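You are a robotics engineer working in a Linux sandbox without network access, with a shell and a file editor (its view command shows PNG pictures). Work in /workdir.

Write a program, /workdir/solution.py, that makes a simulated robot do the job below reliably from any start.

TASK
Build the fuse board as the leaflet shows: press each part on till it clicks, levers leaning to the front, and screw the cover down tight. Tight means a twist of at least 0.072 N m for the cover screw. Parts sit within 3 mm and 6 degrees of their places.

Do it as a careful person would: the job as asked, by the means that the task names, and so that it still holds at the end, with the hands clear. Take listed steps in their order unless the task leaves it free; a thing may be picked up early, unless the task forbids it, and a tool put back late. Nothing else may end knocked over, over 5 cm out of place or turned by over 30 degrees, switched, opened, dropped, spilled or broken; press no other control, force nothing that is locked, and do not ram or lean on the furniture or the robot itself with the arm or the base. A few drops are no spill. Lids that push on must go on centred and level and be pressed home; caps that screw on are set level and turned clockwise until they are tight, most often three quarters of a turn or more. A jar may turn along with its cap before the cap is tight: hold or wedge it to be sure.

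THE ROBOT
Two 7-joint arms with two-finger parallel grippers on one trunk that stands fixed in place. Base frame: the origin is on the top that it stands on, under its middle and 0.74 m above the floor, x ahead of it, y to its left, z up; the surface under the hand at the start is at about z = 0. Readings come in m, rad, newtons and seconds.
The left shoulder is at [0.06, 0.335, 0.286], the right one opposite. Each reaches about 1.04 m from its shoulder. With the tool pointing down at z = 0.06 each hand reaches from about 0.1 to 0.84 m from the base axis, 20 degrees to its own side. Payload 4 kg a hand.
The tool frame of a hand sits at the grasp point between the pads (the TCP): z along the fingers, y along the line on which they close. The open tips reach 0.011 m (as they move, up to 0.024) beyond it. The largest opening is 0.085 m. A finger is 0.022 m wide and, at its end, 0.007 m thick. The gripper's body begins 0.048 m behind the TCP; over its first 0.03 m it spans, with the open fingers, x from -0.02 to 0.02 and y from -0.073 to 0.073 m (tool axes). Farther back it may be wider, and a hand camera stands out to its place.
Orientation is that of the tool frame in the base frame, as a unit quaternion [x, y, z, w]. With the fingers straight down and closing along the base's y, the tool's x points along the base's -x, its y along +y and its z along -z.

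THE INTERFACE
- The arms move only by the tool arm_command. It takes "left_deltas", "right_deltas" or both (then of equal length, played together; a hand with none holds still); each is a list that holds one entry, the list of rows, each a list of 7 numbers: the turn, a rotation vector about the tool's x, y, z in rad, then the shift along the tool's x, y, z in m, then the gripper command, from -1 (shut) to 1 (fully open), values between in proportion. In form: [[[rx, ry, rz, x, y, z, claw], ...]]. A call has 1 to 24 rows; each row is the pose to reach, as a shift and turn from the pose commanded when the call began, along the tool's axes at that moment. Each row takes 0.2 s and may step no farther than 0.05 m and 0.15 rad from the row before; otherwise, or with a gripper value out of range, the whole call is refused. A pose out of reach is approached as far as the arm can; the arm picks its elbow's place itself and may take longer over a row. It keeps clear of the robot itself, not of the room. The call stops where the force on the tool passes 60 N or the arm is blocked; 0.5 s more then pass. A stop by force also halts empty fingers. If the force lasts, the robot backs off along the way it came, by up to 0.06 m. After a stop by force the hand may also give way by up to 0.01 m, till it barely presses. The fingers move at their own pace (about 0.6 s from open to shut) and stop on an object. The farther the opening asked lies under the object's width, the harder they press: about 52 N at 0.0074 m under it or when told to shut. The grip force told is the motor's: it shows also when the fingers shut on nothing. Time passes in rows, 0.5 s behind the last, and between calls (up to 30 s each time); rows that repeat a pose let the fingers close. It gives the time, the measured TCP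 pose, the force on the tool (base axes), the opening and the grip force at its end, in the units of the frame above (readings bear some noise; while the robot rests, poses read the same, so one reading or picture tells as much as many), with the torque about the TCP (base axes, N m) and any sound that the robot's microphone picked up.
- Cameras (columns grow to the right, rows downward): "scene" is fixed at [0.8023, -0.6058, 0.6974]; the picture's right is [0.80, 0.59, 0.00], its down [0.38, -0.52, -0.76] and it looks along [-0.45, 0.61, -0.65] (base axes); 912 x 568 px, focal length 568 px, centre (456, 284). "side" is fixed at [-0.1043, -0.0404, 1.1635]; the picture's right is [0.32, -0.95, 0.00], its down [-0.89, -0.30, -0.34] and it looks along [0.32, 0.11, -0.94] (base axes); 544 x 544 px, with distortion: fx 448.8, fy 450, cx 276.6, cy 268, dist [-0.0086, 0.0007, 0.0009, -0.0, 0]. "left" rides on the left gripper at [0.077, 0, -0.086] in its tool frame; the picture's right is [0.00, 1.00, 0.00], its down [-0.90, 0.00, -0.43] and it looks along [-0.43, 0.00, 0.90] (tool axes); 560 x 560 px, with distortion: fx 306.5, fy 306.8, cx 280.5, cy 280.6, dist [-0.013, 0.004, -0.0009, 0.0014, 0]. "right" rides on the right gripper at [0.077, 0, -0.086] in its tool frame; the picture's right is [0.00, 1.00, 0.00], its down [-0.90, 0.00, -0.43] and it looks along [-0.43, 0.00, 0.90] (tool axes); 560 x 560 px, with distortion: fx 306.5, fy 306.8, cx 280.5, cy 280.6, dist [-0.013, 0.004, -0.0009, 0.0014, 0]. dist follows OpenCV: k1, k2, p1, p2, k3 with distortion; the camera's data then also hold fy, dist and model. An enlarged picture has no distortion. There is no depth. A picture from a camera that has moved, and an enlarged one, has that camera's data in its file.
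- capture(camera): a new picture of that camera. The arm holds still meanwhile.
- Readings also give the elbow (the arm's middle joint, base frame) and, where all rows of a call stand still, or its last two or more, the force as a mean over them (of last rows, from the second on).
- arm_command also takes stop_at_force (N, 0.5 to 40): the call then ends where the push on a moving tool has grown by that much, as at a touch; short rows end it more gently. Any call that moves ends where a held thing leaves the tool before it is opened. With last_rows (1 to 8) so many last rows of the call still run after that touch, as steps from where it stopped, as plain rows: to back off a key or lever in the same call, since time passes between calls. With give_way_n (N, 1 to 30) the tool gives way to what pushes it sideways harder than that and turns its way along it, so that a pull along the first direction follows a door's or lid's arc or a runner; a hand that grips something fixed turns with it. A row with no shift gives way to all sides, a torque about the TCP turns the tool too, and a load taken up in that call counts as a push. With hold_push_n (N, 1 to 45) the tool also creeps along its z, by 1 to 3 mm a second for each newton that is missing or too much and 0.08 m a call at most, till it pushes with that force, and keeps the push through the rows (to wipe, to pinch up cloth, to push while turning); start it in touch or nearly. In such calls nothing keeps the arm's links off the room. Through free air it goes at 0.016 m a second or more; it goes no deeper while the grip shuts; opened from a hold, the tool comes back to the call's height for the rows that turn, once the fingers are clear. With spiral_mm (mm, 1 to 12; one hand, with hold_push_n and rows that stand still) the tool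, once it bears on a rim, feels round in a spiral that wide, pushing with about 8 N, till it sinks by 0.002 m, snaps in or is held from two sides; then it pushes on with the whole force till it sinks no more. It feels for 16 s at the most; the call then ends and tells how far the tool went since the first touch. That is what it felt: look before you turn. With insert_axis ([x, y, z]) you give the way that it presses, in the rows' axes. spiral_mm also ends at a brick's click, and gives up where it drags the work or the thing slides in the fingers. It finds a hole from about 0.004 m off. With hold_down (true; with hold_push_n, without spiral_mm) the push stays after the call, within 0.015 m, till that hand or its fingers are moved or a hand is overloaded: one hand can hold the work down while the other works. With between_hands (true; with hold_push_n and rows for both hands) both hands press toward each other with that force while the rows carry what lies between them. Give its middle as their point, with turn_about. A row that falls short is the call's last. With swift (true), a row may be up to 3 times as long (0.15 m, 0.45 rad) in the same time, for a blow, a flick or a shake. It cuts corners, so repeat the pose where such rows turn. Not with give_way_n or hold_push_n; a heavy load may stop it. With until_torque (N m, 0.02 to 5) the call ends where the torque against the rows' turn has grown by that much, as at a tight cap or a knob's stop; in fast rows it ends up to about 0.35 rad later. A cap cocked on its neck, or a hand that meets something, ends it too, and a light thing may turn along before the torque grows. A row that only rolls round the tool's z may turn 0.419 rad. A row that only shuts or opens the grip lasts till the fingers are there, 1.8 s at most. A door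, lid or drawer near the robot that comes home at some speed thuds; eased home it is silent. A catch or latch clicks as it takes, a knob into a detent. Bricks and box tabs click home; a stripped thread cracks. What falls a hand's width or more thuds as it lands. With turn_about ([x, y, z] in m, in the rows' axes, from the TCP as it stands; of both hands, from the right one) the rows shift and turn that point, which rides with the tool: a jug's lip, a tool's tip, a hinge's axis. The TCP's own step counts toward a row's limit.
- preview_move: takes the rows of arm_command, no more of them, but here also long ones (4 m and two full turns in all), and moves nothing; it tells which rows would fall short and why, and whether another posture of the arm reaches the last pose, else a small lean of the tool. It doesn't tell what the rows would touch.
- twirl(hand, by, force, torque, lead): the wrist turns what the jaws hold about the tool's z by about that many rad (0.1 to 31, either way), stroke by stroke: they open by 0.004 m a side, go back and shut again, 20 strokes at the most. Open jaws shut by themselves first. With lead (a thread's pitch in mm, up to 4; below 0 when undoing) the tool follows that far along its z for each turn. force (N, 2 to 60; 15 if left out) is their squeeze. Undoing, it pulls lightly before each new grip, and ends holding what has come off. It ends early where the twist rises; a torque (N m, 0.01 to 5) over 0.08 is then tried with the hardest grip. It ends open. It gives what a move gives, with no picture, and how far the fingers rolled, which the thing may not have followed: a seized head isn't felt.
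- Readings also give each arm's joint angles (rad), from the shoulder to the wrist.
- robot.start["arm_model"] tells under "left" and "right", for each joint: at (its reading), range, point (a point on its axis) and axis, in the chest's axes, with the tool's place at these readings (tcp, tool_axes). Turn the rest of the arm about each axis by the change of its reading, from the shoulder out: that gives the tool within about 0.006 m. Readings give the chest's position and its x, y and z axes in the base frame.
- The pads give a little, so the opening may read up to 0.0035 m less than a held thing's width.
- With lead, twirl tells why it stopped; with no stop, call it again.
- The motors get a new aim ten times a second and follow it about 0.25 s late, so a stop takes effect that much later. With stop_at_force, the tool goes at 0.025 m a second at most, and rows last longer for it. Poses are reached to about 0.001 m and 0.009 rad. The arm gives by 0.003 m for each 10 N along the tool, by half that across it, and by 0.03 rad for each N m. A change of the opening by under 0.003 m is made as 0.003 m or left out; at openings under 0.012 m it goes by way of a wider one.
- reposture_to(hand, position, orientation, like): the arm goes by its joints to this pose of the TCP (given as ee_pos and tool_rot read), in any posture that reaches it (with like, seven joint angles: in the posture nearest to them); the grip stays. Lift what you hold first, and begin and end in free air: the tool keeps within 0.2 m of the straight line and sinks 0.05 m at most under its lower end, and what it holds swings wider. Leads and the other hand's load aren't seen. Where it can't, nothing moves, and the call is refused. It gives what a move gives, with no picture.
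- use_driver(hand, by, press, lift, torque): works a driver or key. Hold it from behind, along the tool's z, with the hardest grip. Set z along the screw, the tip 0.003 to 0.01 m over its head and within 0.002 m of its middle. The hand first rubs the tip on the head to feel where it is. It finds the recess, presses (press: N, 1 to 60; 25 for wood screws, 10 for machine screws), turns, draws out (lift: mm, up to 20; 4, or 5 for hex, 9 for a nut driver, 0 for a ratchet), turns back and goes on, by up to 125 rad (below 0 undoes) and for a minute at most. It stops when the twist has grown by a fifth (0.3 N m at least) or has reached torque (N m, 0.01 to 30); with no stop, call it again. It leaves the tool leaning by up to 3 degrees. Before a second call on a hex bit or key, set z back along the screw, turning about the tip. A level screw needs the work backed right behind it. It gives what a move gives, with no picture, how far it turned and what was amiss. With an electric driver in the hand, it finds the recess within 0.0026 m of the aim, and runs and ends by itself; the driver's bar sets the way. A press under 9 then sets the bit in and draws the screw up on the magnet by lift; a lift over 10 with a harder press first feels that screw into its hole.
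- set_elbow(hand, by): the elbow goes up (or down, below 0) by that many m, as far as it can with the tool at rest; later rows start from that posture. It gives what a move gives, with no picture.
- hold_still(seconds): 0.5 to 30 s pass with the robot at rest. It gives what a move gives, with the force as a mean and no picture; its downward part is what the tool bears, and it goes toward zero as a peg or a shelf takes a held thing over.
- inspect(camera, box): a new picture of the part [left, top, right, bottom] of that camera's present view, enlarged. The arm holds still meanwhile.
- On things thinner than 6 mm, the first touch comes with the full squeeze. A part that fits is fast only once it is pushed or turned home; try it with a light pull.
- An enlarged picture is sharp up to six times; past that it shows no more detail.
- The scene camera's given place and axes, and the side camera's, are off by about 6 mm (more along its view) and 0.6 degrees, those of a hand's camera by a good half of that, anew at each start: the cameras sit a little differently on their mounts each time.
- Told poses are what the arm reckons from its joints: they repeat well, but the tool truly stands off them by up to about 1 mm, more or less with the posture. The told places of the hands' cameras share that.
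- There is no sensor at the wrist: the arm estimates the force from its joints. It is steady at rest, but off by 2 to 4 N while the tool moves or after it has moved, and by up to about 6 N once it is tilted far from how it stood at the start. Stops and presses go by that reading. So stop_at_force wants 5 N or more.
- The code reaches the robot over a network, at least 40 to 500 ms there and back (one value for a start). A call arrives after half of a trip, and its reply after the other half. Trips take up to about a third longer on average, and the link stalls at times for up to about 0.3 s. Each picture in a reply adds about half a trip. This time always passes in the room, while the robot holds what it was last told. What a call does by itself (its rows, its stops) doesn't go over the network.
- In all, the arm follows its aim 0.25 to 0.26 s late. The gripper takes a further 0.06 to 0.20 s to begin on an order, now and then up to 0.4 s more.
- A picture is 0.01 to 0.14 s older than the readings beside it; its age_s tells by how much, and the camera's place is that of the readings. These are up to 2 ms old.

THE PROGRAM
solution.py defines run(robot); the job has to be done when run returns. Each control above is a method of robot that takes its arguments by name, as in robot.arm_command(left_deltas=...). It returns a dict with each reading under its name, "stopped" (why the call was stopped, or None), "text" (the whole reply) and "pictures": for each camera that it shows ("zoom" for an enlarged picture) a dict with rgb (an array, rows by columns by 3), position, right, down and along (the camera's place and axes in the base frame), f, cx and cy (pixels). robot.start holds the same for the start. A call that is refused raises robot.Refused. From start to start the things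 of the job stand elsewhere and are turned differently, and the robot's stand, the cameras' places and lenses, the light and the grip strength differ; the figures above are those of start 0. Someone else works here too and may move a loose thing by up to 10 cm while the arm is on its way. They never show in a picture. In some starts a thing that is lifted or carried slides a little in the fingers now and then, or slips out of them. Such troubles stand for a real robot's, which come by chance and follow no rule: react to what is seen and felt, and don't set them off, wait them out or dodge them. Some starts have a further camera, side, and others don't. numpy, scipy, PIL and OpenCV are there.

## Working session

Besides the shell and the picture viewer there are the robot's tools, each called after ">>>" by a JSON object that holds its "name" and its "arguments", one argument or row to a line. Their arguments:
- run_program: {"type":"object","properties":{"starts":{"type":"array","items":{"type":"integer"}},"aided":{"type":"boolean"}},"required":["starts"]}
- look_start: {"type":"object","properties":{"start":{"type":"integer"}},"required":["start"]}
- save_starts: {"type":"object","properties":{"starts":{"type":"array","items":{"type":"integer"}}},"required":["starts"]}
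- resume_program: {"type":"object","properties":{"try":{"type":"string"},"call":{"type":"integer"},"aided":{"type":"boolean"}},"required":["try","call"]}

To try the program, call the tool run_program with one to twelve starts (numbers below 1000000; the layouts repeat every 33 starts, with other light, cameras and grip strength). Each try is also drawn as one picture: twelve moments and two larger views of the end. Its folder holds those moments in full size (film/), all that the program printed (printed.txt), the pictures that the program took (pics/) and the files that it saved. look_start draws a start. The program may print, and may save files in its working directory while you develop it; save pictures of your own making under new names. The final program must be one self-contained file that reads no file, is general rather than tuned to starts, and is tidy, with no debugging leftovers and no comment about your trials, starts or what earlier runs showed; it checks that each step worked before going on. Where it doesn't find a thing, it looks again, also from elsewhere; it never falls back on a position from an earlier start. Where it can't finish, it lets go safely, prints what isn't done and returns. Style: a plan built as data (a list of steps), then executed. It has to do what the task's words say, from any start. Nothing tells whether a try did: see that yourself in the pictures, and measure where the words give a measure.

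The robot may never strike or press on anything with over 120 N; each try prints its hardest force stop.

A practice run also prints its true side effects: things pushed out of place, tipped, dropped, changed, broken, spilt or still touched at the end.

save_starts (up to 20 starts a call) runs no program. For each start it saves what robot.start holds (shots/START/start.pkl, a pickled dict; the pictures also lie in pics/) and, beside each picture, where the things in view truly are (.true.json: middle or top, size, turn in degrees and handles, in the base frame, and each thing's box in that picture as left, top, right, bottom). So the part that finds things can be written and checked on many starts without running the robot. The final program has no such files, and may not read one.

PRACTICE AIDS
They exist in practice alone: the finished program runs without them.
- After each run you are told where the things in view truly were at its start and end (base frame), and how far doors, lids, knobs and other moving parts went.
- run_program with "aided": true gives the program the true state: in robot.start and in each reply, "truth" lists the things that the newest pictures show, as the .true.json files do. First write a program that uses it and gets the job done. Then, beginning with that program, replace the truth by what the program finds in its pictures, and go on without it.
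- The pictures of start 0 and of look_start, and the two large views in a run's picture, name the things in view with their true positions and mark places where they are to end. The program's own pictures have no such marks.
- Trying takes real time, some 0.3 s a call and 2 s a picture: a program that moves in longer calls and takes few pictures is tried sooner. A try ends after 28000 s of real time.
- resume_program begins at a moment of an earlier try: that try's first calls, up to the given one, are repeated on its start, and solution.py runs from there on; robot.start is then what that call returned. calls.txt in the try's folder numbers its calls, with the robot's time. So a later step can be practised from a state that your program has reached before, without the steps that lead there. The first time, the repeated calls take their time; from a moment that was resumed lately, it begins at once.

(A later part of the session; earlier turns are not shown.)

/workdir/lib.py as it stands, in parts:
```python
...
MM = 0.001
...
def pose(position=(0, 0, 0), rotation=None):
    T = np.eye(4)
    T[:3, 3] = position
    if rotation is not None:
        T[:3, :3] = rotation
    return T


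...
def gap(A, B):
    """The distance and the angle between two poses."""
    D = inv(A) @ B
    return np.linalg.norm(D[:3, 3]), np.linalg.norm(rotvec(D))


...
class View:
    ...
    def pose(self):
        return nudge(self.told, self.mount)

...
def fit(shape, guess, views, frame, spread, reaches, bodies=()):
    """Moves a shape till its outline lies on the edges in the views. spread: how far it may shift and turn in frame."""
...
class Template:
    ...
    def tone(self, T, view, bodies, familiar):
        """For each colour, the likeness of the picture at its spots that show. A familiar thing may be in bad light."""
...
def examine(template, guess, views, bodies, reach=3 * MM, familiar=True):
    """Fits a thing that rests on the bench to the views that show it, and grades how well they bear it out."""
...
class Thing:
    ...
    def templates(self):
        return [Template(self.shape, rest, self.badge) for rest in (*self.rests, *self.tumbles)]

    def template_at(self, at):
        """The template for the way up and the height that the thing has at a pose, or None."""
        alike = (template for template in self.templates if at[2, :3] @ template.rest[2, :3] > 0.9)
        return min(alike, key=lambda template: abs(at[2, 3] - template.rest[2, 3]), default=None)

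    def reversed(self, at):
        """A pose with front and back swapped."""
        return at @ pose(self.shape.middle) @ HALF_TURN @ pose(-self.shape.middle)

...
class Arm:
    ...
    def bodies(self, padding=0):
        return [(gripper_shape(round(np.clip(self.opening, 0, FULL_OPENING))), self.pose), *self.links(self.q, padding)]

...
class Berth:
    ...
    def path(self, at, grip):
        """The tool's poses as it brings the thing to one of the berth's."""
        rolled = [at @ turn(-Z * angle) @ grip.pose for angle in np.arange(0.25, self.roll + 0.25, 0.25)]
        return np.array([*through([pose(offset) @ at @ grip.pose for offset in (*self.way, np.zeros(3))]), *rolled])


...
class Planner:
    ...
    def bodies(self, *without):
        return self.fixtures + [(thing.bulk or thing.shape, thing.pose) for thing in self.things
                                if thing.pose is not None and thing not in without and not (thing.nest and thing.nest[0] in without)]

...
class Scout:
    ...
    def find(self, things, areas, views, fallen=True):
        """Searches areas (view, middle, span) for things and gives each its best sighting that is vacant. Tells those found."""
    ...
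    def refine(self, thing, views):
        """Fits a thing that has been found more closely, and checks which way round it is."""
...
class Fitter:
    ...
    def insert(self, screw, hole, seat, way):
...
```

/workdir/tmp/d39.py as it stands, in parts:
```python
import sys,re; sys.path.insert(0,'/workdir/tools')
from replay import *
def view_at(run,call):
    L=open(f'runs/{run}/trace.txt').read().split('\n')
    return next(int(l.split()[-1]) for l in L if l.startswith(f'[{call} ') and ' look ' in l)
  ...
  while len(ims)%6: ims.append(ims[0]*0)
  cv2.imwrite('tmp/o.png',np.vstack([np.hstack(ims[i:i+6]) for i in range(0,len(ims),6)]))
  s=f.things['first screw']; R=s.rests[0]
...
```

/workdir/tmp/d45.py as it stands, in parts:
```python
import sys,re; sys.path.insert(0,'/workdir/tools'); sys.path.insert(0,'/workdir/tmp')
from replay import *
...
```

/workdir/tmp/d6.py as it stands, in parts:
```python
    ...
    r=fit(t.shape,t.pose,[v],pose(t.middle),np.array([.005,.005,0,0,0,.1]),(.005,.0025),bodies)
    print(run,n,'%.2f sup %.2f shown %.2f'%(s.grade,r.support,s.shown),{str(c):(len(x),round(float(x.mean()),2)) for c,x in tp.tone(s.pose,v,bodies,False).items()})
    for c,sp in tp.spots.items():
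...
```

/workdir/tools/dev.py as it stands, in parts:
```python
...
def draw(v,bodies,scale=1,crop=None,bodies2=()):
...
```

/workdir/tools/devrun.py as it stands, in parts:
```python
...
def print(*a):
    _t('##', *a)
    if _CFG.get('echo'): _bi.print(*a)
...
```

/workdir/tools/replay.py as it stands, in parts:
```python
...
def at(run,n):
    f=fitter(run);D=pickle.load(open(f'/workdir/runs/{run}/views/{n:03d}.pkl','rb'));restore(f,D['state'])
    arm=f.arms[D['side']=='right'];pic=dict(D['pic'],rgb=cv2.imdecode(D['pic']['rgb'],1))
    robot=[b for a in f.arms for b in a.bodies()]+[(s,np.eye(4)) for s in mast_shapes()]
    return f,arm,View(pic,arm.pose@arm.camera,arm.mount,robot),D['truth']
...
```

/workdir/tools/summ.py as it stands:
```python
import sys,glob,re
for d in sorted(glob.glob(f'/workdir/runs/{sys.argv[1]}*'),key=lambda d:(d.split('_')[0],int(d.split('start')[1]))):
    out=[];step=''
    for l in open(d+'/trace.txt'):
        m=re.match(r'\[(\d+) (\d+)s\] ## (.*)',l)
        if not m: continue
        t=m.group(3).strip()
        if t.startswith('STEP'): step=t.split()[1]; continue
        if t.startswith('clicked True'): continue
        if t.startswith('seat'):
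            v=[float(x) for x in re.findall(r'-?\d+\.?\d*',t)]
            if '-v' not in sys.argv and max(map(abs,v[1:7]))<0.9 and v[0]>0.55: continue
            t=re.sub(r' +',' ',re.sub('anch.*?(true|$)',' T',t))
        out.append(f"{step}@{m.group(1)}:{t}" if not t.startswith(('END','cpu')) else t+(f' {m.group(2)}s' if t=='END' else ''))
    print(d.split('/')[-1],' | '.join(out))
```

>>> {"name": "run_program", "arguments": {
  "starts": [411,412,413,414,415,416,417,418,419,420],
  "aided": true
}}

```text
start 411: the program ran to its end; ended at 2118 s after 1069 calls; force stops 0; side effects: none; picture: runs/059_start411/film.png
truly, at the start (base frame, m): fuse board cover middle [0.396, 0.535, 0.025], turned -91.0 degrees; blank module middle [0.361, -0.108, 0.036], turned -111.0 degrees; green breaker middle [0.352, -0.031, 0.041], turned -100.0 degrees; yellow breaker middle [0.256, -0.248, 0.041], turned -97.0 degrees; grey breaker middle [0.231, -0.071, 0.041], turned -100.0 degrees; blue breaker middle [0.144, 0.02, 0.041], turned -53.0 degrees; purple breaker middle [0.241, -0.171, 0.041], turned -111.0 degrees; earth leakage trip middle [0.048, -0.155, 0.018], turned -80.0 degrees; surge module middle [0.356, -0.227, 0.037], turned -90.0 degrees; main isolator middle [0.593, -0.196, 0.018], turned 174.0 degrees; busbar middle [0.214, 0.589, 0.01], turned -4.0 degrees; green terminal bar middle [0.472, -0.302, 0.008], turned -8.0 degrees; blue terminal bar middle [0.487, -0.095, 0.008], turned 122.0 degrees; cover screw middle [0.226, 0.442, 0.016], turned -90.0 degrees; cover screw middle [0.226, 0.398, 0.016], turned -90.0 degrees; green screwdriver middle [0.477, 0.215, 0.015], turned -92.0 degrees
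truly, at the end (base frame, m): fuse board cover middle [0.316, 0.185, 0.065], turned -90.0 degrees; blank module middle [0.305, 0.275, 0.045], turned -90.0 degrees; green breaker middle [0.306, 0.257, 0.05], turned -90.0 degrees; yellow breaker middle [0.305, 0.239, 0.05], turned -90.0 degrees; grey breaker middle [0.306, 0.221, 0.05], turned -90.0 degrees; blue breaker middle [0.305, 0.203, 0.05], turned -90.0 degrees; purple breaker middle [0.305, 0.185, 0.05], turned -90.0 degrees; earth leakage trip middle [0.305, 0.158, 0.05], turned -90.0 degrees; surge module middle [0.305, 0.131, 0.046], turned -90.0 degrees; main isolator middle [0.306, 0.104, 0.05], turned -90.0 degrees; busbar middle [0.263, 0.212, 0.061], turned -90.0 degrees; green terminal bar middle [0.381, 0.243, 0.043], turned 90.0 degrees; blue terminal bar middle [0.381, 0.127, 0.043], turned -90.0 degrees; cover screw middle [0.315, 0.308, 0.069], turned 120.0 degrees; cover screw middle [0.315, 0.062, 0.069], turned -166.0 degrees

start 412: the program ran to its end; ended at 1974 s after 1200 calls; force stops 0; side effects: none; picture: runs/059_start412/film.png
truly, at the start (base frame, m): fuse board cover middle [0.902, -0.116, 0.025], turned 180.0 degrees; blank module middle [0.285, 0.055, 0.036], turned -179.0 degrees; green breaker middle [0.328, 0.1, 0.041], turned -173.0 degrees; yellow breaker middle [0.126, 0.016, 0.041], turned -178.0 degrees; grey breaker middle [0.183, 0.038, 0.041], turned 154.0 degrees; blue breaker middle [0.38, 0.045, 0.041], turned -178.0 degrees; purple breaker middle [0.242, 0.093, 0.041], turned -175.0 degrees; earth leakage trip middle [0.426, 0.04, 0.041], turned 1.0 degrees; surge module middle [0.154, -0.097, 0.037], turned -172.0 degrees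; main isolator middle [0.437, 0.216, 0.018], turned -11.0 degrees; busbar middle [0.972, 0.027, 0.01], turned -1.0 degrees; green terminal bar middle [0.376, -0.132, 0.008], turned 6.0 degrees; blue terminal bar middle [0.237, -0.147, 0.008], turned 72.0 degrees; cover screw middle [0.842, 0.074, 0.016], turned -180.0 degrees; cover screw middle [0.798, 0.074, 0.016], turned -180.0 degrees; leaflet middle [0.572, -0.343, 0.133], turned 179.0 degrees
truly, at the end (base frame, m): fuse board cover middle [0.586, -0.016, 0.065], turned 180.0 degrees; blank module middle [0.675, -0.005, 0.045], turned 180.0 degrees; green breaker middle [0.657, -0.005, 0.05], turned 180.0 degrees; yellow breaker middle [0.639, -0.005, 0.05], turned 180.0 degrees; grey breaker middle [0.621, -0.006, 0.05], turned -180.0 degrees; blue breaker middle [0.603, -0.005, 0.05], turned 180.0 degrees; purple breaker middle [0.585, -0.005, 0.05], turned -180.0 degrees; earth leakage trip middle [0.558, -0.005, 0.05], turned -180.0 degrees; surge module middle [0.531, -0.006, 0.046], turned 180.0 degrees; main isolator middle [0.504, -0.005, 0.05], turned 180.0 degrees; busbar middle [0.612, 0.037, 0.061], turned 180.0 degrees; green terminal bar middle [0.643, -0.081, 0.043], turned 0.0 degrees; blue terminal bar middle [0.527, -0.081, 0.043], turned 0.0 degrees; cover screw middle [0.708, -0.015, 0.07], turned 144.0 degrees; cover screw middle [0.462, -0.015, 0.069], turned -23.0 degrees

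start 413: the program ran to its end; ended at 2161 s after 1261 calls; force stops 0; side effects: none; picture: runs/059_start413/film.png
truly, at the start (base frame, m): fuse board cover middle [0.328, 0.481, 0.025], turned -90.0 degrees; blank module middle [0.246, -0.159, 0.036], turned -80.0 degrees; green breaker middle [0.302, -0.056, 0.041], turned -121.0 degrees; yellow breaker middle [0.185, -0.284, 0.041], turned -114.0 degrees; grey breaker middle [0.217, -0.223, 0.041], turned -104.0 degrees; blue breaker middle [0.106, 0.0, 0.041], turned -61.0 degrees; purple breaker middle [0.137, -0.079, 0.041], turned -92.0 degrees; earth leakage trip middle [0.034, -0.103, 0.018], turned 147.0 degrees; surge module middle [0.377, -0.285, 0.037], turned -86.0 degrees; main isolator middle [0.232, -0.39, 0.018], turned -32.0 degrees; busbar middle [-0.051, 0.405, 0.01], turned -7.0 degrees; green terminal bar middle [0.426, -0.189, 0.008], turned 172.0 degrees; blue terminal bar middle [0.563, -0.229, 0.008], turned 157.0 degrees; cover screw middle [0.176, 0.392, 0.016], turned -90.0 degrees; cover screw middle [0.176, 0.348, 0.016], turned -90.0 degrees; green screwdriver middle [0.417, 0.109, 0.015], turned -93.0 degrees
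truly, at the end (base frame, m): fuse board cover middle [0.265, 0.134, 0.065], turned -90.0 degrees; blank module middle [0.255, 0.225, 0.045], turned -90.0 degrees; green breaker middle [0.255, 0.207, 0.05], turned -90.0 degrees; yellow breaker middle [0.255, 0.189, 0.05], turned -90.0 degrees; grey breaker middle [0.256, 0.171, 0.05], turned -90.0 degrees; blue breaker middle [0.255, 0.153, 0.05], turned -90.0 degrees; purple breaker middle [0.256, 0.135, 0.05], turned -90.0 degrees; earth leakage trip middle [0.256, 0.108, 0.05], turned -90.0 degrees; surge module middle [0.256, 0.081, 0.046], turned -90.0 degrees; main isolator middle [0.255, 0.054, 0.05], turned -90.0 degrees; busbar middle [0.213, 0.162, 0.061], turned -90.0 degrees; green terminal bar middle [0.331, 0.193, 0.043], turned 90.0 degrees; blue terminal bar middle [0.331, 0.077, 0.043], turned 90.0 degrees; cover screw middle [0.265, 0.012, 0.069], turned -63.0 degrees

start 414: the program ran to its end; ended at 593 s after 312 calls; force stops 0; side effects: none; picture: runs/059_start414/film.png
truly, at the start (base frame, m): fuse board cover middle [0.381, 0.553, 0.025], turned -82.0 degrees; blank module middle [0.356, -0.132, 0.036], turned -64.0 degrees; green breaker middle [0.223, -0.077, 0.041], turned -74.0 degrees; yellow breaker middle [0.144, -0.212, 0.041], turned -64.0 degrees; grey breaker middle [0.251, -0.198, 0.041], turned -106.0 degrees; blue breaker middle [0.235, 0.014, 0.041], turned -119.0 degrees; purple breaker middle [0.139, -0.138, 0.041], turned -78.0 degrees; earth leakage trip middle [0.186, -0.357, 0.018], turned -126.0 degrees; surge module middle [0.386, -0.21, 0.037], turned -99.0 degrees; main isolator middle [0.131, 0.098, 0.018], turned -30.0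 degrees; busbar middle [0.158, 0.453, 0.01], turned -117.0 degrees; green terminal bar middle [0.362, -0.315, 0.008], turned -4.0 degrees; blue terminal bar middle [0.385, -0.029, 0.008], turned -150.0 degrees; cover screw middle [0.226, 0.442, 0.016], turned -90.0 degrees; cover screw middle [0.226, 0.398, 0.016], turned -90.0 degrees; leaflet middle [0.631, 0.23, 0.133], turned -94.0 degrees
truly, at the end (base frame, m): fuse board cover middle [0.381, 0.553, 0.025], turned -82.0 degrees; blank module middle [0.356, -0.132, 0.036], turned -64.0 degrees; green breaker middle [0.223, -0.077, 0.041], turned -74.0 degrees; yellow breaker middle [0.144, -0.212, 0.041], turned -64.0 degrees; grey breaker middle [0.251, -0.198, 0.041], turned -106.0 degrees; blue breaker middle [0.235, 0.014, 0.041], turned -119.0 degrees; purple breaker middle [0.139, -0.138, 0.041], turned -78.0 degrees; earth leakage trip middle [0.186, -0.357, 0.018], turned -126.0 degrees; surge module middle [0.306, 0.131, 0.046], turned -90.0 degrees; main isolator middle [0.306, 0.104, 0.05], turned -90.0 degrees; busbar middle [0.158, 0.453, 0.01], turned -117.0 degrees; green terminal bar middle [0.381, 0.243, 0.043], turned 90.0 degrees; blue terminal bar middle [0.381, 0.127, 0.043], turned 90.0 degrees; cover screw middle [0.226, 0.442, 0.016], turned -90.0 degrees; cover screw middle [0.226, 0.398, 0.016], turned -90.0 degrees
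STUCK it went wrong too often

start 415: the program ran to its end; ended at 1997 s after 1166 calls; force stops 0; side effects: none; picture: runs/059_start415/film.png
truly, at the start (base frame, m): fuse board cover middle [0.377, 0.527, 0.025], turned -83.0 degrees; blank module middle [0.361, -0.079, 0.036], turned -115.0 degrees; green breaker middle [0.257, -0.068, 0.041], turned -95.0 degrees; yellow breaker middle [0.247, -0.232, 0.041], turned -112.0 degrees; grey breaker middle [0.252, -0.172, 0.041], turned -96.0 degrees; blue breaker middle [0.346, -0.001, 0.041], turned -115.0 degrees; purple breaker middle [0.244, -0.126, 0.041], turned -88.0 degrees; earth leakage trip middle [0.479, -0.063, 0.018], turned 120.0 degrees; surge module middle [0.385, -0.239, 0.037], turned -96.0 degrees; main isolator middle [0.114, 0.027, 0.018], turned -111.0 degrees; busbar middle [0.041, 0.463, 0.01], turned 90.0 degrees; green terminal bar middle [0.201, -0.333, 0.008], turned 104.0 degrees; blue terminal bar middle [0.155, -0.128, 0.008], turned 109.0 degrees; cover screw middle [0.226, 0.442, 0.016], turned -90.0 degrees; cover screw middle [0.226, 0.398, 0.016], turned -90.0 degrees; green screwdriver middle [0.475, 0.207, 0.015], turned -95.0 degrees
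truly, at the end (base frame, m): fuse board cover middle [0.315, 0.185, 0.065], turned -90.0 degrees; blank module middle [0.305, 0.275, 0.045], turned -90.0 degrees; green breaker middle [0.306, 0.257, 0.05], turned -90.0 degrees; yellow breaker middle [0.306, 0.239, 0.05], turned -90.0 degrees; grey breaker middle [0.306, 0.221, 0.05], turned -90.0 degrees; blue breaker middle [0.305, 0.203, 0.05], turned -90.0 degrees; purple breaker middle [0.306, 0.185, 0.05], turned -90.0 degrees; earth leakage trip middle [0.305, 0.158, 0.05], turned -90.0 degrees; surge module middle [0.306, 0.131, 0.046], turned -90.0 degrees; main isolator middle [0.305, 0.104, 0.05], turned -90.0 degrees; busbar middle [0.263, 0.212, 0.061], turned -90.0 degrees; green terminal bar middle [0.381, 0.243, 0.043], turned -90.0 degrees; blue terminal bar middle [0.381, 0.127, 0.043], turned 90.0 degrees; cover screw middle [0.315, 0.062, 0.07], turned 126.0 degrees; cover screw middle [0.316, 0.308, 0.069], turned -122.0 degrees

start 416: the program ran to its end; ended at 1831 s after 1120 calls; force stops 0; side effects: none; picture: runs/059_start416/film.png
truly, at the start (base frame, m): fuse board cover middle [0.413, 0.437, 0.025], turned -91.0 degrees; blank module middle [0.349, -0.15, 0.036], turned -100.0 degrees; green breaker middle [0.324, -0.083, 0.041], turned -94.0 degrees; yellow breaker middle [0.254, -0.388, 0.041], turned -98.0 degrees; grey breaker middle [0.189, -0.174, 0.041], turned -108.0 degrees; blue breaker middle [0.19, -0.117, 0.041], turned -92.0 degrees; purple breaker middle [0.145, -0.229, 0.041], turned -83.0 degrees; earth leakage trip middle [0.35, -0.248, 0.041], turned -97.0 degrees; surge module middle [0.357, -0.333, 0.037], turned -93.0 degrees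; main isolator middle [0.145, 0.008, 0.018], turned 37.0 degrees; busbar middle [0.056, 0.2, 0.01], turned -16.0 degrees; green terminal bar middle [0.517, -0.322, 0.008], turned -9.0 degrees; blue terminal bar middle [0.59, -0.173, 0.008], turned -169.0 degrees; leaflet middle [0.643, 0.161, 0.133], turned -88.0 degrees; green screwdriver middle [0.502, 0.07, 0.015], turned -87.0 degrees
truly, at the end (base frame, m): fuse board cover middle [0.315, 0.085, 0.065], turned -90.0 degrees; blank module middle [0.306, 0.175, 0.045], turned -90.0 degrees; green breaker middle [0.306, 0.157, 0.05], turned -90.0 degrees; yellow breaker middle [0.306, 0.139, 0.05], turned -90.0 degrees; grey breaker middle [0.306, 0.121, 0.05], turned -90.0 degrees; blue breaker middle [0.306, 0.103, 0.05], turned -90.0 degrees; purple breaker middle [0.305, 0.085, 0.05], turned -90.0 degrees; earth leakage trip middle [0.305, 0.058, 0.05], turned -90.0 degrees; surge module middle [0.306, 0.031, 0.046], turned -90.0 degrees; main isolator middle [0.305, 0.004, 0.05], turned -90.0 degrees; busbar middle [0.263, 0.112, 0.061], turned -90.0 degrees; green terminal bar middle [0.381, 0.143, 0.043], turned -90.0 degrees; blue terminal bar middle [0.381, 0.027, 0.043], turned -90.0 degrees; cover screw middle [0.316, -0.038, 0.069], turned -3.0 degrees; cover screw middle [0.315, 0.208, 0.07], turned 164.0 degrees

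start 417: the program ran to its end; ended at 1942 s after 1088 calls; force stops 0; side effects: none; picture: runs/059_start417/film.png
truly, at the start (base frame, m): fuse board cover middle [0.318, 0.464, 0.025], turned -88.0 degrees; blank module middle [0.373, -0.081, 0.036], turned -68.0 degrees; green breaker middle [0.078, -0.073, 0.041], turned -84.0 degrees; yellow breaker middle [0.081, -0.152, 0.041], turned -66.0 degrees; grey breaker middle [0.188, -0.122, 0.041], turned -75.0 degrees; blue breaker middle [0.228, -0.062, 0.041], turned -113.0 degrees; purple breaker middle [0.207, -0.221, 0.041], turned -72.0 degrees; earth leakage trip middle [0.317, -0.21, 0.018], turned 37.0 degrees; surge module middle [0.322, -0.283, 0.037], turned -86.0 degrees; main isolator middle [0.223, -0.339, 0.018], turned 66.0 degrees; busbar middle [0.101, 0.457, 0.01], turned 33.0 degrees; green terminal bar middle [0.48, -0.193, 0.008], turned -138.0 degrees; blue terminal bar middle [0.434, -0.301, 0.008], turned 87.0 degrees; cover screw middle [0.175, 0.348, 0.016], turned -90.0 degrees; green screwdriver middle [0.431, 0.113, 0.015], turned -89.0 degrees; leaflet middle [0.582, 0.154, 0.133], turned -89.0 degrees
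truly, at the end (base frame, m): fuse board cover middle [0.265, 0.136, 0.065], turned -90.0 degrees; blank module middle [0.256, 0.225, 0.045], turned -90.0 degrees; green breaker middle [0.255, 0.207, 0.05], turned -90.0 degrees; yellow breaker middle [0.255, 0.189, 0.05], turned -90.0 degrees; grey breaker middle [0.255, 0.171, 0.05], turned -90.0 degrees; blue breaker middle [0.256, 0.153, 0.05], turned -90.0 degrees; purple breaker middle [0.255, 0.135, 0.05], turned -90.0 degrees; earth leakage trip middle [0.255, 0.108, 0.05], turned -90.0 degrees; surge module middle [0.256, 0.081, 0.046], turned -90.0 degrees; main isolator middle [0.255, 0.054, 0.05], turned -90.0 degrees; green terminal bar middle [0.331, 0.193, 0.043], turned 90.0 degrees; blue terminal bar middle [0.331, 0.077, 0.043], turned -90.0 degrees; cover screw middle [0.265, 0.012, 0.069], turned -66.0 degrees

start 418: the program ran to its end; ended at 2128 s after 1176 calls; force stops 0; side effects: none; picture: runs/059_start418/film.png
truly, at the start (base frame, m): fuse board cover middle [0.931, -0.098, 0.025], turned 172.0 degrees; blank module middle [0.329, 0.063, 0.036], turned -162.0 degrees; green breaker middle [0.417, 0.179, 0.041], turned 146.0 degrees; yellow breaker middle [0.142, 0.147, 0.041], turned -154.0 degrees; grey breaker middle [0.204, 0.169, 0.041], turned -174.0 degrees; blue breaker middle [0.385, 0.063, 0.041], turned 167.0 degrees; purple breaker middle [0.248, -0.007, 0.041], turned 176.0 degrees; earth leakage trip middle [0.423, -0.173, 0.018], turned -83.0 degrees; surge module middle [0.147, -0.043, 0.037], turned -153.0 degrees; main isolator middle [0.218, -0.186, 0.018], turned 118.0 degrees; busbar middle [0.882, 0.206, 0.01], turned 51.0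 degrees; green terminal bar middle [0.309, -0.161, 0.008], turned -95.0 degrees; blue terminal bar middle [0.358, -0.046, 0.008], turned 79.0 degrees; cover screw middle [0.842, 0.074, 0.016], turned -180.0 degrees; cover screw middle [0.798, 0.074, 0.016], turned -180.0 degrees; leaflet middle [0.586, -0.348, 0.133], turned 178.0 degrees
truly, at the end (base frame, m): fuse board cover middle [0.585, -0.017, 0.065], turned -180.0 degrees; blank module middle [0.675, -0.005, 0.045], turned 180.0 degrees; green breaker middle [0.657, -0.006, 0.05], turned -180.0 degrees; yellow breaker middle [0.639, -0.006, 0.05], turned -180.0 degrees; grey breaker middle [0.621, -0.006, 0.05], turned -180.0 degrees; blue breaker middle [0.603, -0.006, 0.05], turned -180.0 degrees; purple breaker middle [0.585, -0.006, 0.05], turned -180.0 degrees; earth leakage trip middle [0.558, -0.005, 0.05], turned -180.0 degrees; surge module middle [0.531, -0.006, 0.046], turned 180.0 degrees; main isolator middle [0.504, -0.005, 0.05], turned 180.0 degrees; busbar middle [0.612, 0.037, 0.061], turned 180.0 degrees; green terminal bar middle [0.643, -0.082, 0.043], turned 0.0 degrees; blue terminal bar middle [0.527, -0.082, 0.043], turned -180.0 degrees; cover screw middle [0.708, -0.015, 0.07], turned 158.0 degrees; cover screw middle [0.462, -0.015, 0.069], turned -41.0 degrees

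start 419: the program ran to its end; ended at 2027 s after 1061 calls; force stops 0; side effects: none; picture: runs/059_start419/film.png
truly, at the start (base frame, m): fuse board cover middle [0.38, 0.487, 0.025], turned -91.0 degrees; blank module middle [0.425, -0.078, 0.036], turned -98.0 degrees; green breaker middle [0.213, -0.073, 0.041], turned -67.0 degrees; yellow breaker middle [0.355, -0.167, 0.041], turned -87.0 degrees; grey breaker middle [0.199, -0.221, 0.041], turned -98.0 degrees; blue breaker middle [0.135, 0.047, 0.041], turned -97.0 degrees; purple breaker middle [0.242, -0.17, 0.041], turned -98.0 degrees; earth leakage trip middle [0.435, -0.335, 0.018], turned 144.0 degrees; surge module middle [0.44, -0.25, 0.037], turned -115.0 degrees; main isolator middle [0.13, 0.218, 0.018], turned 167.0 degrees; busbar middle [0.084, 0.481, 0.01], turned -156.0 degrees; green terminal bar middle [0.319, -0.025, 0.008], turned -57.0 degrees; blue terminal bar middle [0.107, -0.04, 0.008], turned -155.0 degrees; cover screw middle [0.225, 0.442, 0.016], turned -90.0 degrees; cover screw middle [0.225, 0.398, 0.016], turned -90.0 degrees; green screwdriver middle [0.489, 0.114, 0.015], turned -87.0 degrees
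truly, at the end (base frame, m): fuse board cover middle [0.315, 0.185, 0.065], turned -90.0 degrees; blank module middle [0.305, 0.275, 0.045], turned -90.0 degrees; green breaker middle [0.306, 0.257, 0.05], turned -90.0 degrees; yellow breaker middle [0.306, 0.239, 0.05], turned -90.0 degrees; grey breaker middle [0.305, 0.221, 0.05], turned -90.0 degrees; blue breaker middle [0.305, 0.203, 0.05], turned -90.0 degrees; purple breaker middle [0.306, 0.185, 0.05], turned -90.0 degrees; earth leakage trip middle [0.305, 0.158, 0.05], turned -90.0 degrees; surge module middle [0.306, 0.131, 0.046], turned -90.0 degrees; main isolator middle [0.305, 0.104, 0.05], turned -90.0 degrees; busbar middle [0.263, 0.212, 0.061], turned -90.0 degrees; green terminal bar middle [0.381, 0.243, 0.043], turned 90.0 degrees; blue terminal bar middle [0.381, 0.127, 0.043], turned -90.0 degrees; cover screw middle [0.315, 0.062, 0.07], turned 130.0 degrees; cover screw middle [0.315, 0.308, 0.069], turned -122.0 degrees

start 420: the program ran to its end; ended at 1891 s after 1186 calls; force stops 0; side effects: none; picture: runs/059_start420/film.png
truly, at the start (base frame, m): fuse board cover middle [0.382, 0.526, 0.025], turned -92.0 degrees; blank module middle [0.426, -0.096, 0.036], turned -105.0 degrees; green breaker middle [0.115, 0.041, 0.041], turned -103.0 degrees; yellow breaker middle [0.164, -0.266, 0.041], turned -86.0 degrees; grey breaker middle [0.219, -0.189, 0.041], turned -111.0 degrees; blue breaker middle [0.245, 0.013, 0.041], turned -95.0 degrees; purple breaker middle [0.246, -0.091, 0.041], turned -120.0 degrees; earth leakage trip middle [0.546, -0.223, 0.018], turned -44.0 degrees; surge module middle [0.35, -0.153, 0.037], turned -106.0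 degrees; main isolator middle [0.116, -0.068, 0.018], turned 72.0 degrees; busbar middle [0.106, 0.579, 0.01], turned -162.0 degrees; green terminal bar middle [0.227, -0.343, 0.008], turned -163.0 degrees; blue terminal bar middle [0.395, -0.012, 0.008], turned 42.0 degrees; cover screw middle [0.225, 0.442, 0.016], turned -90.0 degrees; cover screw middle [0.225, 0.398, 0.016], turned -90.0 degrees; leaflet middle [0.652, 0.281, 0.133], turned -88.0 degrees
truly, at the end (base frame, m): fuse board cover middle [0.315, 0.185, 0.065], turned -90.0 degrees; blank module middle [0.306, 0.275, 0.045], turned -90.0 degrees; green breaker middle [0.306, 0.257, 0.05], turned -90.0 degrees; yellow breaker middle [0.305, 0.239, 0.05], turned -90.0 degrees; grey breaker middle [0.305, 0.221, 0.05], turned -90.0 degrees; blue breaker middle [0.306, 0.203, 0.05], turned -90.0 degrees; purple breaker middle [0.306, 0.185, 0.05], turned -90.0 degrees; earth leakage trip middle [0.305, 0.158, 0.05], turned -90.0 degrees; surge module middle [0.306, 0.131, 0.046], turned -90.0 degrees; main isolator middle [0.305, 0.104, 0.05], turned -90.0 degrees; busbar middle [0.263, 0.212, 0.061], turned -90.0 degrees; green terminal bar middle [0.381, 0.243, 0.043], turned -90.0 degrees; blue terminal bar middle [0.381, 0.127, 0.043], turned -90.0 degrees; cover screw middle [0.315, 0.062, 0.07], turned 130.0 degrees; cover screw middle [0.315, 0.308, 0.069], turned -122.0 degrees
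```

```bash
cd /workdir; python tools/summ.py 059 2>&1 | cut -c1-220; echo; sed -n '/STEP 5/,$p' runs/059_start414/trace.txt | grep -v "look " | cut -c1-230 | head -70
```

```text
059_start411 13@641:touched -0.2 | 13@646:seat [0. 0. 0.] [0. 0. 0.] true [ 0.2 -0.1 0. ] | 16@882:wound 76 max 0.56 | 16@883:tight at 0.43 N m | 17@1042:wound 75 max 0.52 | 17@1043:tight at 0.47 N m | END 2118s | cpu 20
059_start412 6@286:the purple breaker wasn't lifted: stopped in row 4 (right hand): the held thing left the tool; the commanded pose is now the measured one | 11@547:the blank has slid in the fingers | 12@672:the busbar 
059_start413 13@821:touched -0.7 | 13@825:seat [0. 0. 0.] [0. 0. 0.] true [ 1.4 -0.4 0. ] | 16@1065:wound 76 max 0.34 | 16@1066:tight at 0.29 N m | 17@1231:wound 75 max 0.38 | 17@1232:tight at 0.28 N m | END 2161s | cpu 
059_start414 5@256:the earth leakage trip is not as it was | 5@262:the earth leakage trip is not as it was | 5@268:the earth leakage trip is not as it was | 5@274:the earth leakage trip is not as it was | 5@280:the earth
059_start415 9@486:the yellow breaker has slid in the fingers | 13@713:touched -0.8 | 13@718:seat [0. 0. 0.] [0. 0. 0.] true [-0.2 -1.1 0. ] | 16@965:wound 84 max 0.57 | 16@966:tight at 0.49 N m | 17@1139:wound 74 max 0.
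059_start416 3@243:the isolator doesn't get into a good grip | 13@680:touched -1.0 | 13@684:seat [0. 0. 0.] [0. 0. 0.] true [-0.4 -0.5 0. ] | 14@690:the first screw is not as it was | 16@915:wound 74 max 0.34 | 16@916:ti
059_start417 13@648:touched -0.6 | 13@652:seat [0. 0. 0.] [0. 0. 0.] true [-1. -0.5 0. ] | 16@889:wound 75 max 0.30 | 16@890:tight at 0.27 N m | 17@1058:wound 75 max 0.37 | 17@1059:tight at 0.35 N m | END 1942s | cpu 211
059_start418 6@305:the purple breaker wasn't lifted: stopped in row 5 (right hand): the held thing left the tool; the commanded pose is now the measured one | 13@718:touched -0.2 | 13@725:seat [0. 0. 0.] [0. 0. 0.] true 
059_start419 13@640:touched -0.2 | 13@644:seat [0. 0. 0.] [0. 0. 0.] true [0.3 0.9 0. ] | 16@869:wound 75 max 0.52 | 16@870:tight at 0.42 N m | 17@1034:wound 74 max 0.31 | 17@1035:tight at 0.26 N m | END 2027s | cpu 186 
059_start420 6@367:the purple breaker wasn't lifted: stopped in row 5 (right hand): the held thing left the tool; the commanded pose is now the measured one | 7@416:the blue breaker wasn't lifted: stopped in row 5 (right

[248 461s] ## STEP 5 press on the earth leakage trip
[249 465s]   l mv 11  [583.3 310.7 275.7] F [ 0.2 -0.2 -1.7] op 85.3 g 0.0 q [-0.2  0.6 -0.1  1.1 -0.2  1.5 -1.2]
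[250 468s]   l mv 12  [621.9 448.7 535.3] F [ 1.3 -1.3  0.5] op 85.3 g 0.0 q [-0.3  0.3 -0.2  1.   0.1  1.3 -0. ]
[251 471s]   r mv 14  [ 388.5 -146.1  142.5] F [ 2.6 -0.6 -1.7] op 60.1 g 0.1 q [ 0.3  0.8 -0.5  1.5  0.4  1.5 -0.7]
[252 474s]   r mv 11  [ 310.1 -346.7  150.7] F [ 1.4 -0.4  0. ] op 60.1 g 0.2 q [ 0.   0.7 -0.1  1.7  0.1  1.5 -1.4]
[253 477s]   r mv 11  [ 204.2 -400.6  188.6] F [-0.5  0.6  1.2] op 60.1 g 0.0 q [-0.2  0.7  0.4  1.9 -0.1  1.6 -2. ]
[254 480s]   r mv 11  [ 181.4 -390.5  215.8] F [-1.3  0.2  1.8] op 60.1 g 0.1 q [-0.5  0.7  0.9  2.1 -0.4  1.7 -2.7]
[255 482s]   r mv 8  [ 186.  -392.5   83. ] F [-0.2  0.7  1.2] op 60.1 g 0.1 q [-0.6  1.1  0.8  2.2 -0.7  1.5 -2.6]
[255 482s]   approach 0.6s ('right', 45, 0.36, 60)
[256 482s]   find 0.5s earth leakage trip:0.50@[ 186.1 -357.6   17.8]
[256 482s] ##   the earth leakage trip is not as it was
[257 484s]   l mv 2  [621.9 448.4 535.2] F [ 1.  -1.3  0.2] op 85.3 g 0.0
[258 485s]   r mv 2  [ 186.1 -392.6   83.3] F [-0.3  0.4  1.1] op 60.1 g 0.0
[259 489s]   r mv 14  [ 186.3 -392.1  148.5] F [-0.1  0.2  1.4] op 60.1 g 0.0 q [-0.7  0.7  0.5  2.2 -0.4  1.4 -1.7]
[260 492s]   r mv 11  [ 185.9 -392.8  149.5] F [ 0.8 -0.3  2.5] op 60.1 g 0.1 q [-1.   0.5  0.2  2.3 -0.3  1.2 -0.5]
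[261 494s]   r mv 7  [ 185.6 -390.2   85.5] F [ 0.1 -0.4  1.2] op 60.1 g 0.1 q [-1.1  0.7  0.   2.3 -0.4  0.9 -0. ]
[261 494s]   approach 0.4s ('right', 45, 0.81, 45)
[262 494s]   find 0.5s earth leakage trip:0.77@[ 186.3 -357.3   17.8]
[262 494s] ##   the earth leakage trip is not as it was
[263 496s]   l mv 2  [621.9 448.5 535.1] F [ 0.8 -1.   0.1] op 85.3 g 0.2
[264 497s]   r mv 2  [ 185.6 -390.2   85.7] F [ 0.2 -0.5  1.1] op 60.1 g 0.2
[265 501s]   r mv 14  [ 186.1 -391.6  148.9] F [-0.5  0.5  1.3] op 60.1 g 0.1 q [-0.8  0.6  0.4  2.2 -0.4  1.3 -1.4]
[266 504s]   r mv 11  [ 186.3 -392.1  148. ] F [-1.9  0.3  1. ] op 60.1 g 0.0 q [-0.6  0.8  0.8  2.2 -0.5  1.5 -2.4]
[267 506s]   r mv 7  [ 187.3 -392.2   82.7] F [1.1 0.3 0.6] op 60.1 g 0.0 q [-0.6  1.1  0.8  2.2 -0.7  1.5 -2.6]
[267 506s]   approach 0.4s ('right', 45, 0.36, 60)
[268 506s]   find 0.5s earth leakage trip:0.51@[ 185.9 -357.6   17.8]
[268 506s] ##   the earth leakage trip is not as it was
[269 507s]   l mv 2  [621.9 448.4 535.2] F [ 0.6 -0.8 -0.1] op 85.3 g 0.1
[270 508s]   r mv 2  [ 187.4 -392.2   83. ] F [1.3 0.4 0.4] op 60.1 g 0.0
[271 512s]   r mv 14  [ 186.9 -392.7  148.5] F [ 0.1 -0.2  0.7] op 60.1 g 0.0 q [-0.7  0.7  0.5  2.2 -0.4  1.4 -1.7]
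[272 515s]   r mv 11  [ 185.8 -391.4  149.9] F [0.2 0.  2. ] op 60.1 g 0.1 q [-1.   0.5  0.2  2.3 -0.3  1.2 -0.5]
[273 517s]   r mv 7  [ 185.6 -391.3   84.6] F [0.8 0.7 0.7] op 60.1 g 0.1 q [-1.1  0.7  0.   2.3 -0.4  0.9 -0. ]
[273 517s]   approach 0.4s ('right', 45, 0.81, 45)
[274 517s]   find 0.5s earth leakage trip:0.75@[ 186.3 -357.6   17.8]
[274 517s] ##   the earth leakage trip is not as it was
[275 519s]   l mv 2  [621.9 448.5 535.1] F [ 0.5 -0.7 -0.2] op 85.3 g 0.1
[276 520s]   r mv 2  [ 185.8 -391.2   84.8] F [0.7 0.7 0.9] op 60.1 g 0.0
[277 524s]   r mv 14  [ 186.8 -392.7  149.3] F [-1.1  0.4  0.7] op 60.1 g 0.0 q [-0.8  0.6  0.4  2.2 -0.4  1.3 -1.4]
[278 527s]   r mv 11  [ 185.9 -392.3  148.4] F [0.1 1.1 1.1] op 60.1 g 0.3 q [-0.6  0.8  0.8  2.2 -0.5  1.5 -2.4]
[279 529s]   r mv 7  [ 186.8 -392.6   82. ] F [-1.2  0.2  0.5] op 60.1 g 0.1 q [-0.6  1.1  0.8  2.2 -0.7  1.5 -2.6]
[279 529s]   approach 0.4s ('right', 45, 0.36, 60)
[280 529s]   find 0.4s earth leakage trip:0.50@[ 186.1 -357.4   17.8]
[280 529s] ##   the earth leakage trip is not as it was
[281 531s]   l mv 2  [621.9 448.4 535.1] F [ 0.7 -0.6 -0.1] op 85.3 g 0.0
[282 532s]   r mv 2  [ 186.9 -392.5   82.3] F [-1.2  0.5  0.3] op 60.1 g 0.0
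[283 536s]   r mv 14  [ 187.2 -392.3  149.8] F [-0.1  0.9  2.7] op 60.1 g 0.0 q [-0.7  0.7  0.5  2.2 -0.4  1.4 -1.7]
[284 539s]   r mv 11  [ 185.7 -390.6  148.7] F [0.8 0.9 0.1] op 60.1 g 0.1 q [-1.   0.5  0.1  2.3 -0.3  1.2 -0.5]
[285 541s]   r mv 7  [ 185.5 -391.3   85.4] F [ 0.5 -1.6  1.9] op 60.1 g 0.0 q [-1.1  0.7  0.   2.3 -0.4  0.9 -0.1]
[285 541s]   approach 0.4s ('right', 45, 0.81, 45)
[286 541s]   find 0.5s earth leakage trip:0.75@[ 186.2 -357.3   17.8]
[286 541s] ##   the earth leakage trip is not as it was
[287 543s]   l mv 2  [621.9 448.4 535.1] F [ 0.6 -0.5 -0.1] op 85.3 g 0.0
[288 544s]   r mv 2  [ 185.5 -391.2   85.6] F [ 0.4 -1.7  2.1] op 60.1 g 0.1
[289 548s]   r mv 14  [ 186.9 -392.2  149. ] F [1.  0.3 1.4] op 60.1 g 0.0 q [-0.8  0.6  0.4  2.2 -0.4  1.3 -1.4]
[290 550s]   r mv 11  [ 186.2 -392.2  148. ] F [-0.7  0.1  0.9] op 60.1 g 0.0 q [-0.6  0.8  0.8  2.2 -0.5  1.5 -2.4]
[291 552s]   r mv 7  [ 186.5 -392.8   82.4] F [-0.4  1.1 -0.1] op 60.1 g 0.1 q [-0.6  1.1  0.8  2.2 -0.7  1.5 -2.6]
[291 552s]   approach 0.4s ('right', 45, 0.36, 60)
[292 552s]   find 0.5s earth leakage trip:0.50@[ 185.9 -357.5   17.8]
[292 552s] ##   the earth leakage trip is not as it was
[293 554s]   l mv 2  [621.9 448.5 535.2] F [ 0.8 -0.5 -0.2] op 85.3 g 0.2
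[294 555s]   r mv 2  [ 186.6 -392.7   82.7] F [-0.4  1.   0.1] op 60.1 g 0.1
[295 559s]   r mv 14  [ 186.9 -391.   149.3] F [-0.5  1.3  0.5] op 60.1 g 0.1 q [-0.7  0.7  0.5  2.2 -0.4  1.4 -1.7]
[296 562s]   r mv 11  [ 185.  -392.   149.6] F [ 0.1 -0.7  0.5] op 60.1 g 0.1 q [-1.   0.5  0.2  2.3 -0.3  1.2 -0.5]
[297 564s]   r mv 7  [ 185.2 -391.5   84.6] F [-0.1  1.3  0.5] op 60.1 g 0.1 q [-1.1  0.7  0.   2.3 -0.4  0.9 -0.1]
[297 564s]   approach 0.4s ('right', 45, 0.81, 45)
[298 564s]   find 0.5s earth leakage trip:0.76@[ 186.1 -357.7   17.8]
[298 564s] ##   the earth leakage trip is not as it was
[299 566s]   l mv 2  [621.9 448.5 535.1] F [ 1.  -0.5 -0.2] op 85.3 g 0.0
[300 567s]   r mv 2  [ 185.2 -391.5   84.8] F [0.  1.1 0.5] op 60.1 g 0.1
[301 571s]   r mv 14  [ 186.4 -392.6  149.2] F [-1.7  0.5 -0.8] op 60.1 g 0.0 q [-0.8  0.6  0.4  2.2 -0.4  1.3 -1.4]
```

```bash
cd /workdir; cat > tmp/d46.py <<'E'
import sys,re; sys.path.insert(0,'/workdir/tools'); sys.path.insert(0,'/workdir/tmp')
from replay import *
from d39 import view_at
ims=[]; run='059_start414'
for c in (256,262,268):
    f,arm,v,T=at(run,view_at(run,c)); t=f.things['earth leakage trip']; B=f.planner.bodies(t)
    before=t.pose.copy(); print(c,'before',t.pose[:3,:3].round(2).tolist(),t.templates.index(t.seen.template),round(t.seen.grade,2))
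    for name,P in (('known',t.pose),('rev',t.reversed(t.pose))):
        tp=t.template_at(P)
        for fam in (True,False):
            e=examine(tp,P,[v],B,familiar=fam); print('  ',name,fam,t.templates.index(tp),'%.2f'%e.grade,'sup %.2f'%fit(t.shape,e.pose,[v],e.pose,np.zeros(6)+1e-5,(1.5*MM,),B).support,{k:(round(float(x.mean()),2),len(x)) for k,x in tp.tone(e.pose,v,B,fam).items()})
    f.scout.find([t],[(v,t.middle,0.12)],[v]); print('  find',t.templates.index(t.seen.template),round(t.seen.grade,2),gap(before,t.pose))
    f.scout.refine(t,[v]); print('  refine',t.templates.index(t.seen.template),round(t.seen.grade,2),gap(before,t.pose))
    ims.append(np.vstack([draw(v,[],3,(t.middle,270)),draw(v,[(t.shape,t.pose)],3,(t.middle,270))]))
cv2.imwrite('tmp/o.png',np.hstack(ims))
E
python tmp/d46.py; grep -n "def module_shape" -A32 src/c_shapes.py
```

```text
256 before [[-0.0, -1.0, 0.01], [0.0, -0.01, -1.0], [1.0, 0.0, 0.0]] 1 0.71
   known True 1 0.50 sup 0.77 {np.str_('black'): (0.4, 15), np.str_('white'): (0.95, 16)}
   known False 1 0.26 sup 0.77 {np.str_('black'): (0.09, 15), np.str_('white'): (0.95, 16)}
   rev True 2 0.48 sup 0.68 {np.str_('black'): (0.47, 11), np.str_('white'): (0.95, 16)}
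   rev False 2 0.47 sup 0.68 {np.str_('black'): (0.46, 11), np.str_('white'): (0.95, 16)}
  find 1 0.5 (np.float64(0.0004908835613456282), np.float64(0.0018968315734169436))
  refine 2 0.47 (np.float64(0.00043128869837713476), np.float64(3.1415926535897936))
262 before [[-0.0, 1.0, 0.01], [-0.0, 0.01, -1.0], [-1.0, -0.0, 0.0]] 2 0.47
   known True 2 0.48 sup 0.60 {np.str_('black'): (0.64, 11), np.str_('white'): (0.93, 16)}
   known False 2 0.48 sup 0.60 {np.str_('black'): (0.64, 11), np.str_('white'): (0.93, 16)}
   rev True 1 0.76 sup 0.77 {np.str_('black'): (0.97, 15), np.str_('white'): (0.95, 16)}
   rev False 1 0.76 sup 0.77 {np.str_('black'): (0.97, 15), np.str_('white'): (0.95, 16)}
  find 1 0.77 (np.float64(0.0003668985950758986), np.float64(3.1415926535897927))
  refine 1 0.77 (np.float64(0.00036539729284251776), np.float64(3.1415926535897936))
268 before [[-0.0, -1.0, 0.01], [0.0, -0.01, -1.0], [1.0, 0.0, 0.0]] 1 0.77
   known True 1 0.51 sup 0.78 {np.str_('black'): (0.4, 15), np.str_('white'): (0.99, 16)}
   known False 1 0.29 sup 0.78 {np.str_('black'): (0.11, 15), np.str_('white'): (0.99, 16)}
   rev True 2 0.49 sup 0.66 {np.str_('black'): (0.5, 11), np.str_('white'): (0.99, 16)}
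   rev False 2 0.48 sup 0.66 {np.str_('black'): (0.48, 11), np.str_('white'): (0.99, 16)}
  find 1 0.51 (np.float64(0.0005805510967320194), np.float64(0.0008477618141875372))
  refine 2 0.48 (np.float64(0.0006345204434836989), np.float64(3.1415926535897927))
37:def module_shape(colour):
38-    """A module that stands on its feet, its lever leaning to -y."""
39-    width = SLOTS[colour][1]
40-    half, body = width * PITCH / 2 - 0.2, "dark" if colour == "dark" else "white"
41-    solids = [block(body, both(half), both(41), (6, 50)), block(body, both(half), both(22.5), (6, 72))]
42-    for k in (-1, 1):
43-        solids.append(hull(body, block("", both(half), (k * 17.8, k * 41), (3, 7)),
44-                           block("", both(half - 1.2), (k * 20.4, k * 39.9), (0, 3))))
45-    for x in (np.arange(width) - (width - 1) / 2) * PITCH:
46-        solids += [rod("hole", x, -31, 3.9, (40, 50.05), 8), rod("steel", x, 32, 3.1, (40, 50.3), 8)]
47-    if colour == "orange":
48-        solids.append(block(colour, both(half - 1.1), (-20.7, 10.9), (70, 74.3)))
49-    elif colour != "dark":
50-        solids += [block(colour, both(half - 0.9), (-21.6, 11 if colour != "black" else 1), (70, 72.2)),
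51-                   prism(colour, both(half - 2), [(-12, 72), (1, 72), (-17, 82), (-12, 82)])]
52-    return Shape(solids)
53-
54-
55-def bar_shape(colour):
56-    return Shape([hull(colour, block("", both(44), both(8), (1.2, 16)), block("", both(42.8), both(6.8), (0, 1))),
57-                  block("brass", both(41), both(4.6), (5, 24)), *(rod("steel", x, 0, 3.1, (20, 24.7), 8) for x in range(-35, 36, 10))])
58-
59-
60-def busbar_shape():
61-    solids = [block("cream", both(54), (-14.7, -5), (0, 19))]
62-    for x in (np.arange(6) - 2.5) * PITCH:
63-        solids += [block("copper", both(3.5, x), (-6, 14.5), (7.5, 9)), rod("copper", x, 11, 2.3, (0, 8), 6)]
64-    return Shape(solids)
65-
66-
67-def cover_shape():
68-    solids = [block("", both(99.4), (-74, -40), (35, 37.1)),
69-              ("yellow", np.array([(x, y, z) for x, y in ((-17.7, 42), (17.7, 42), (0, 73)) for z in (35, 37.1)]) * MM)]
```

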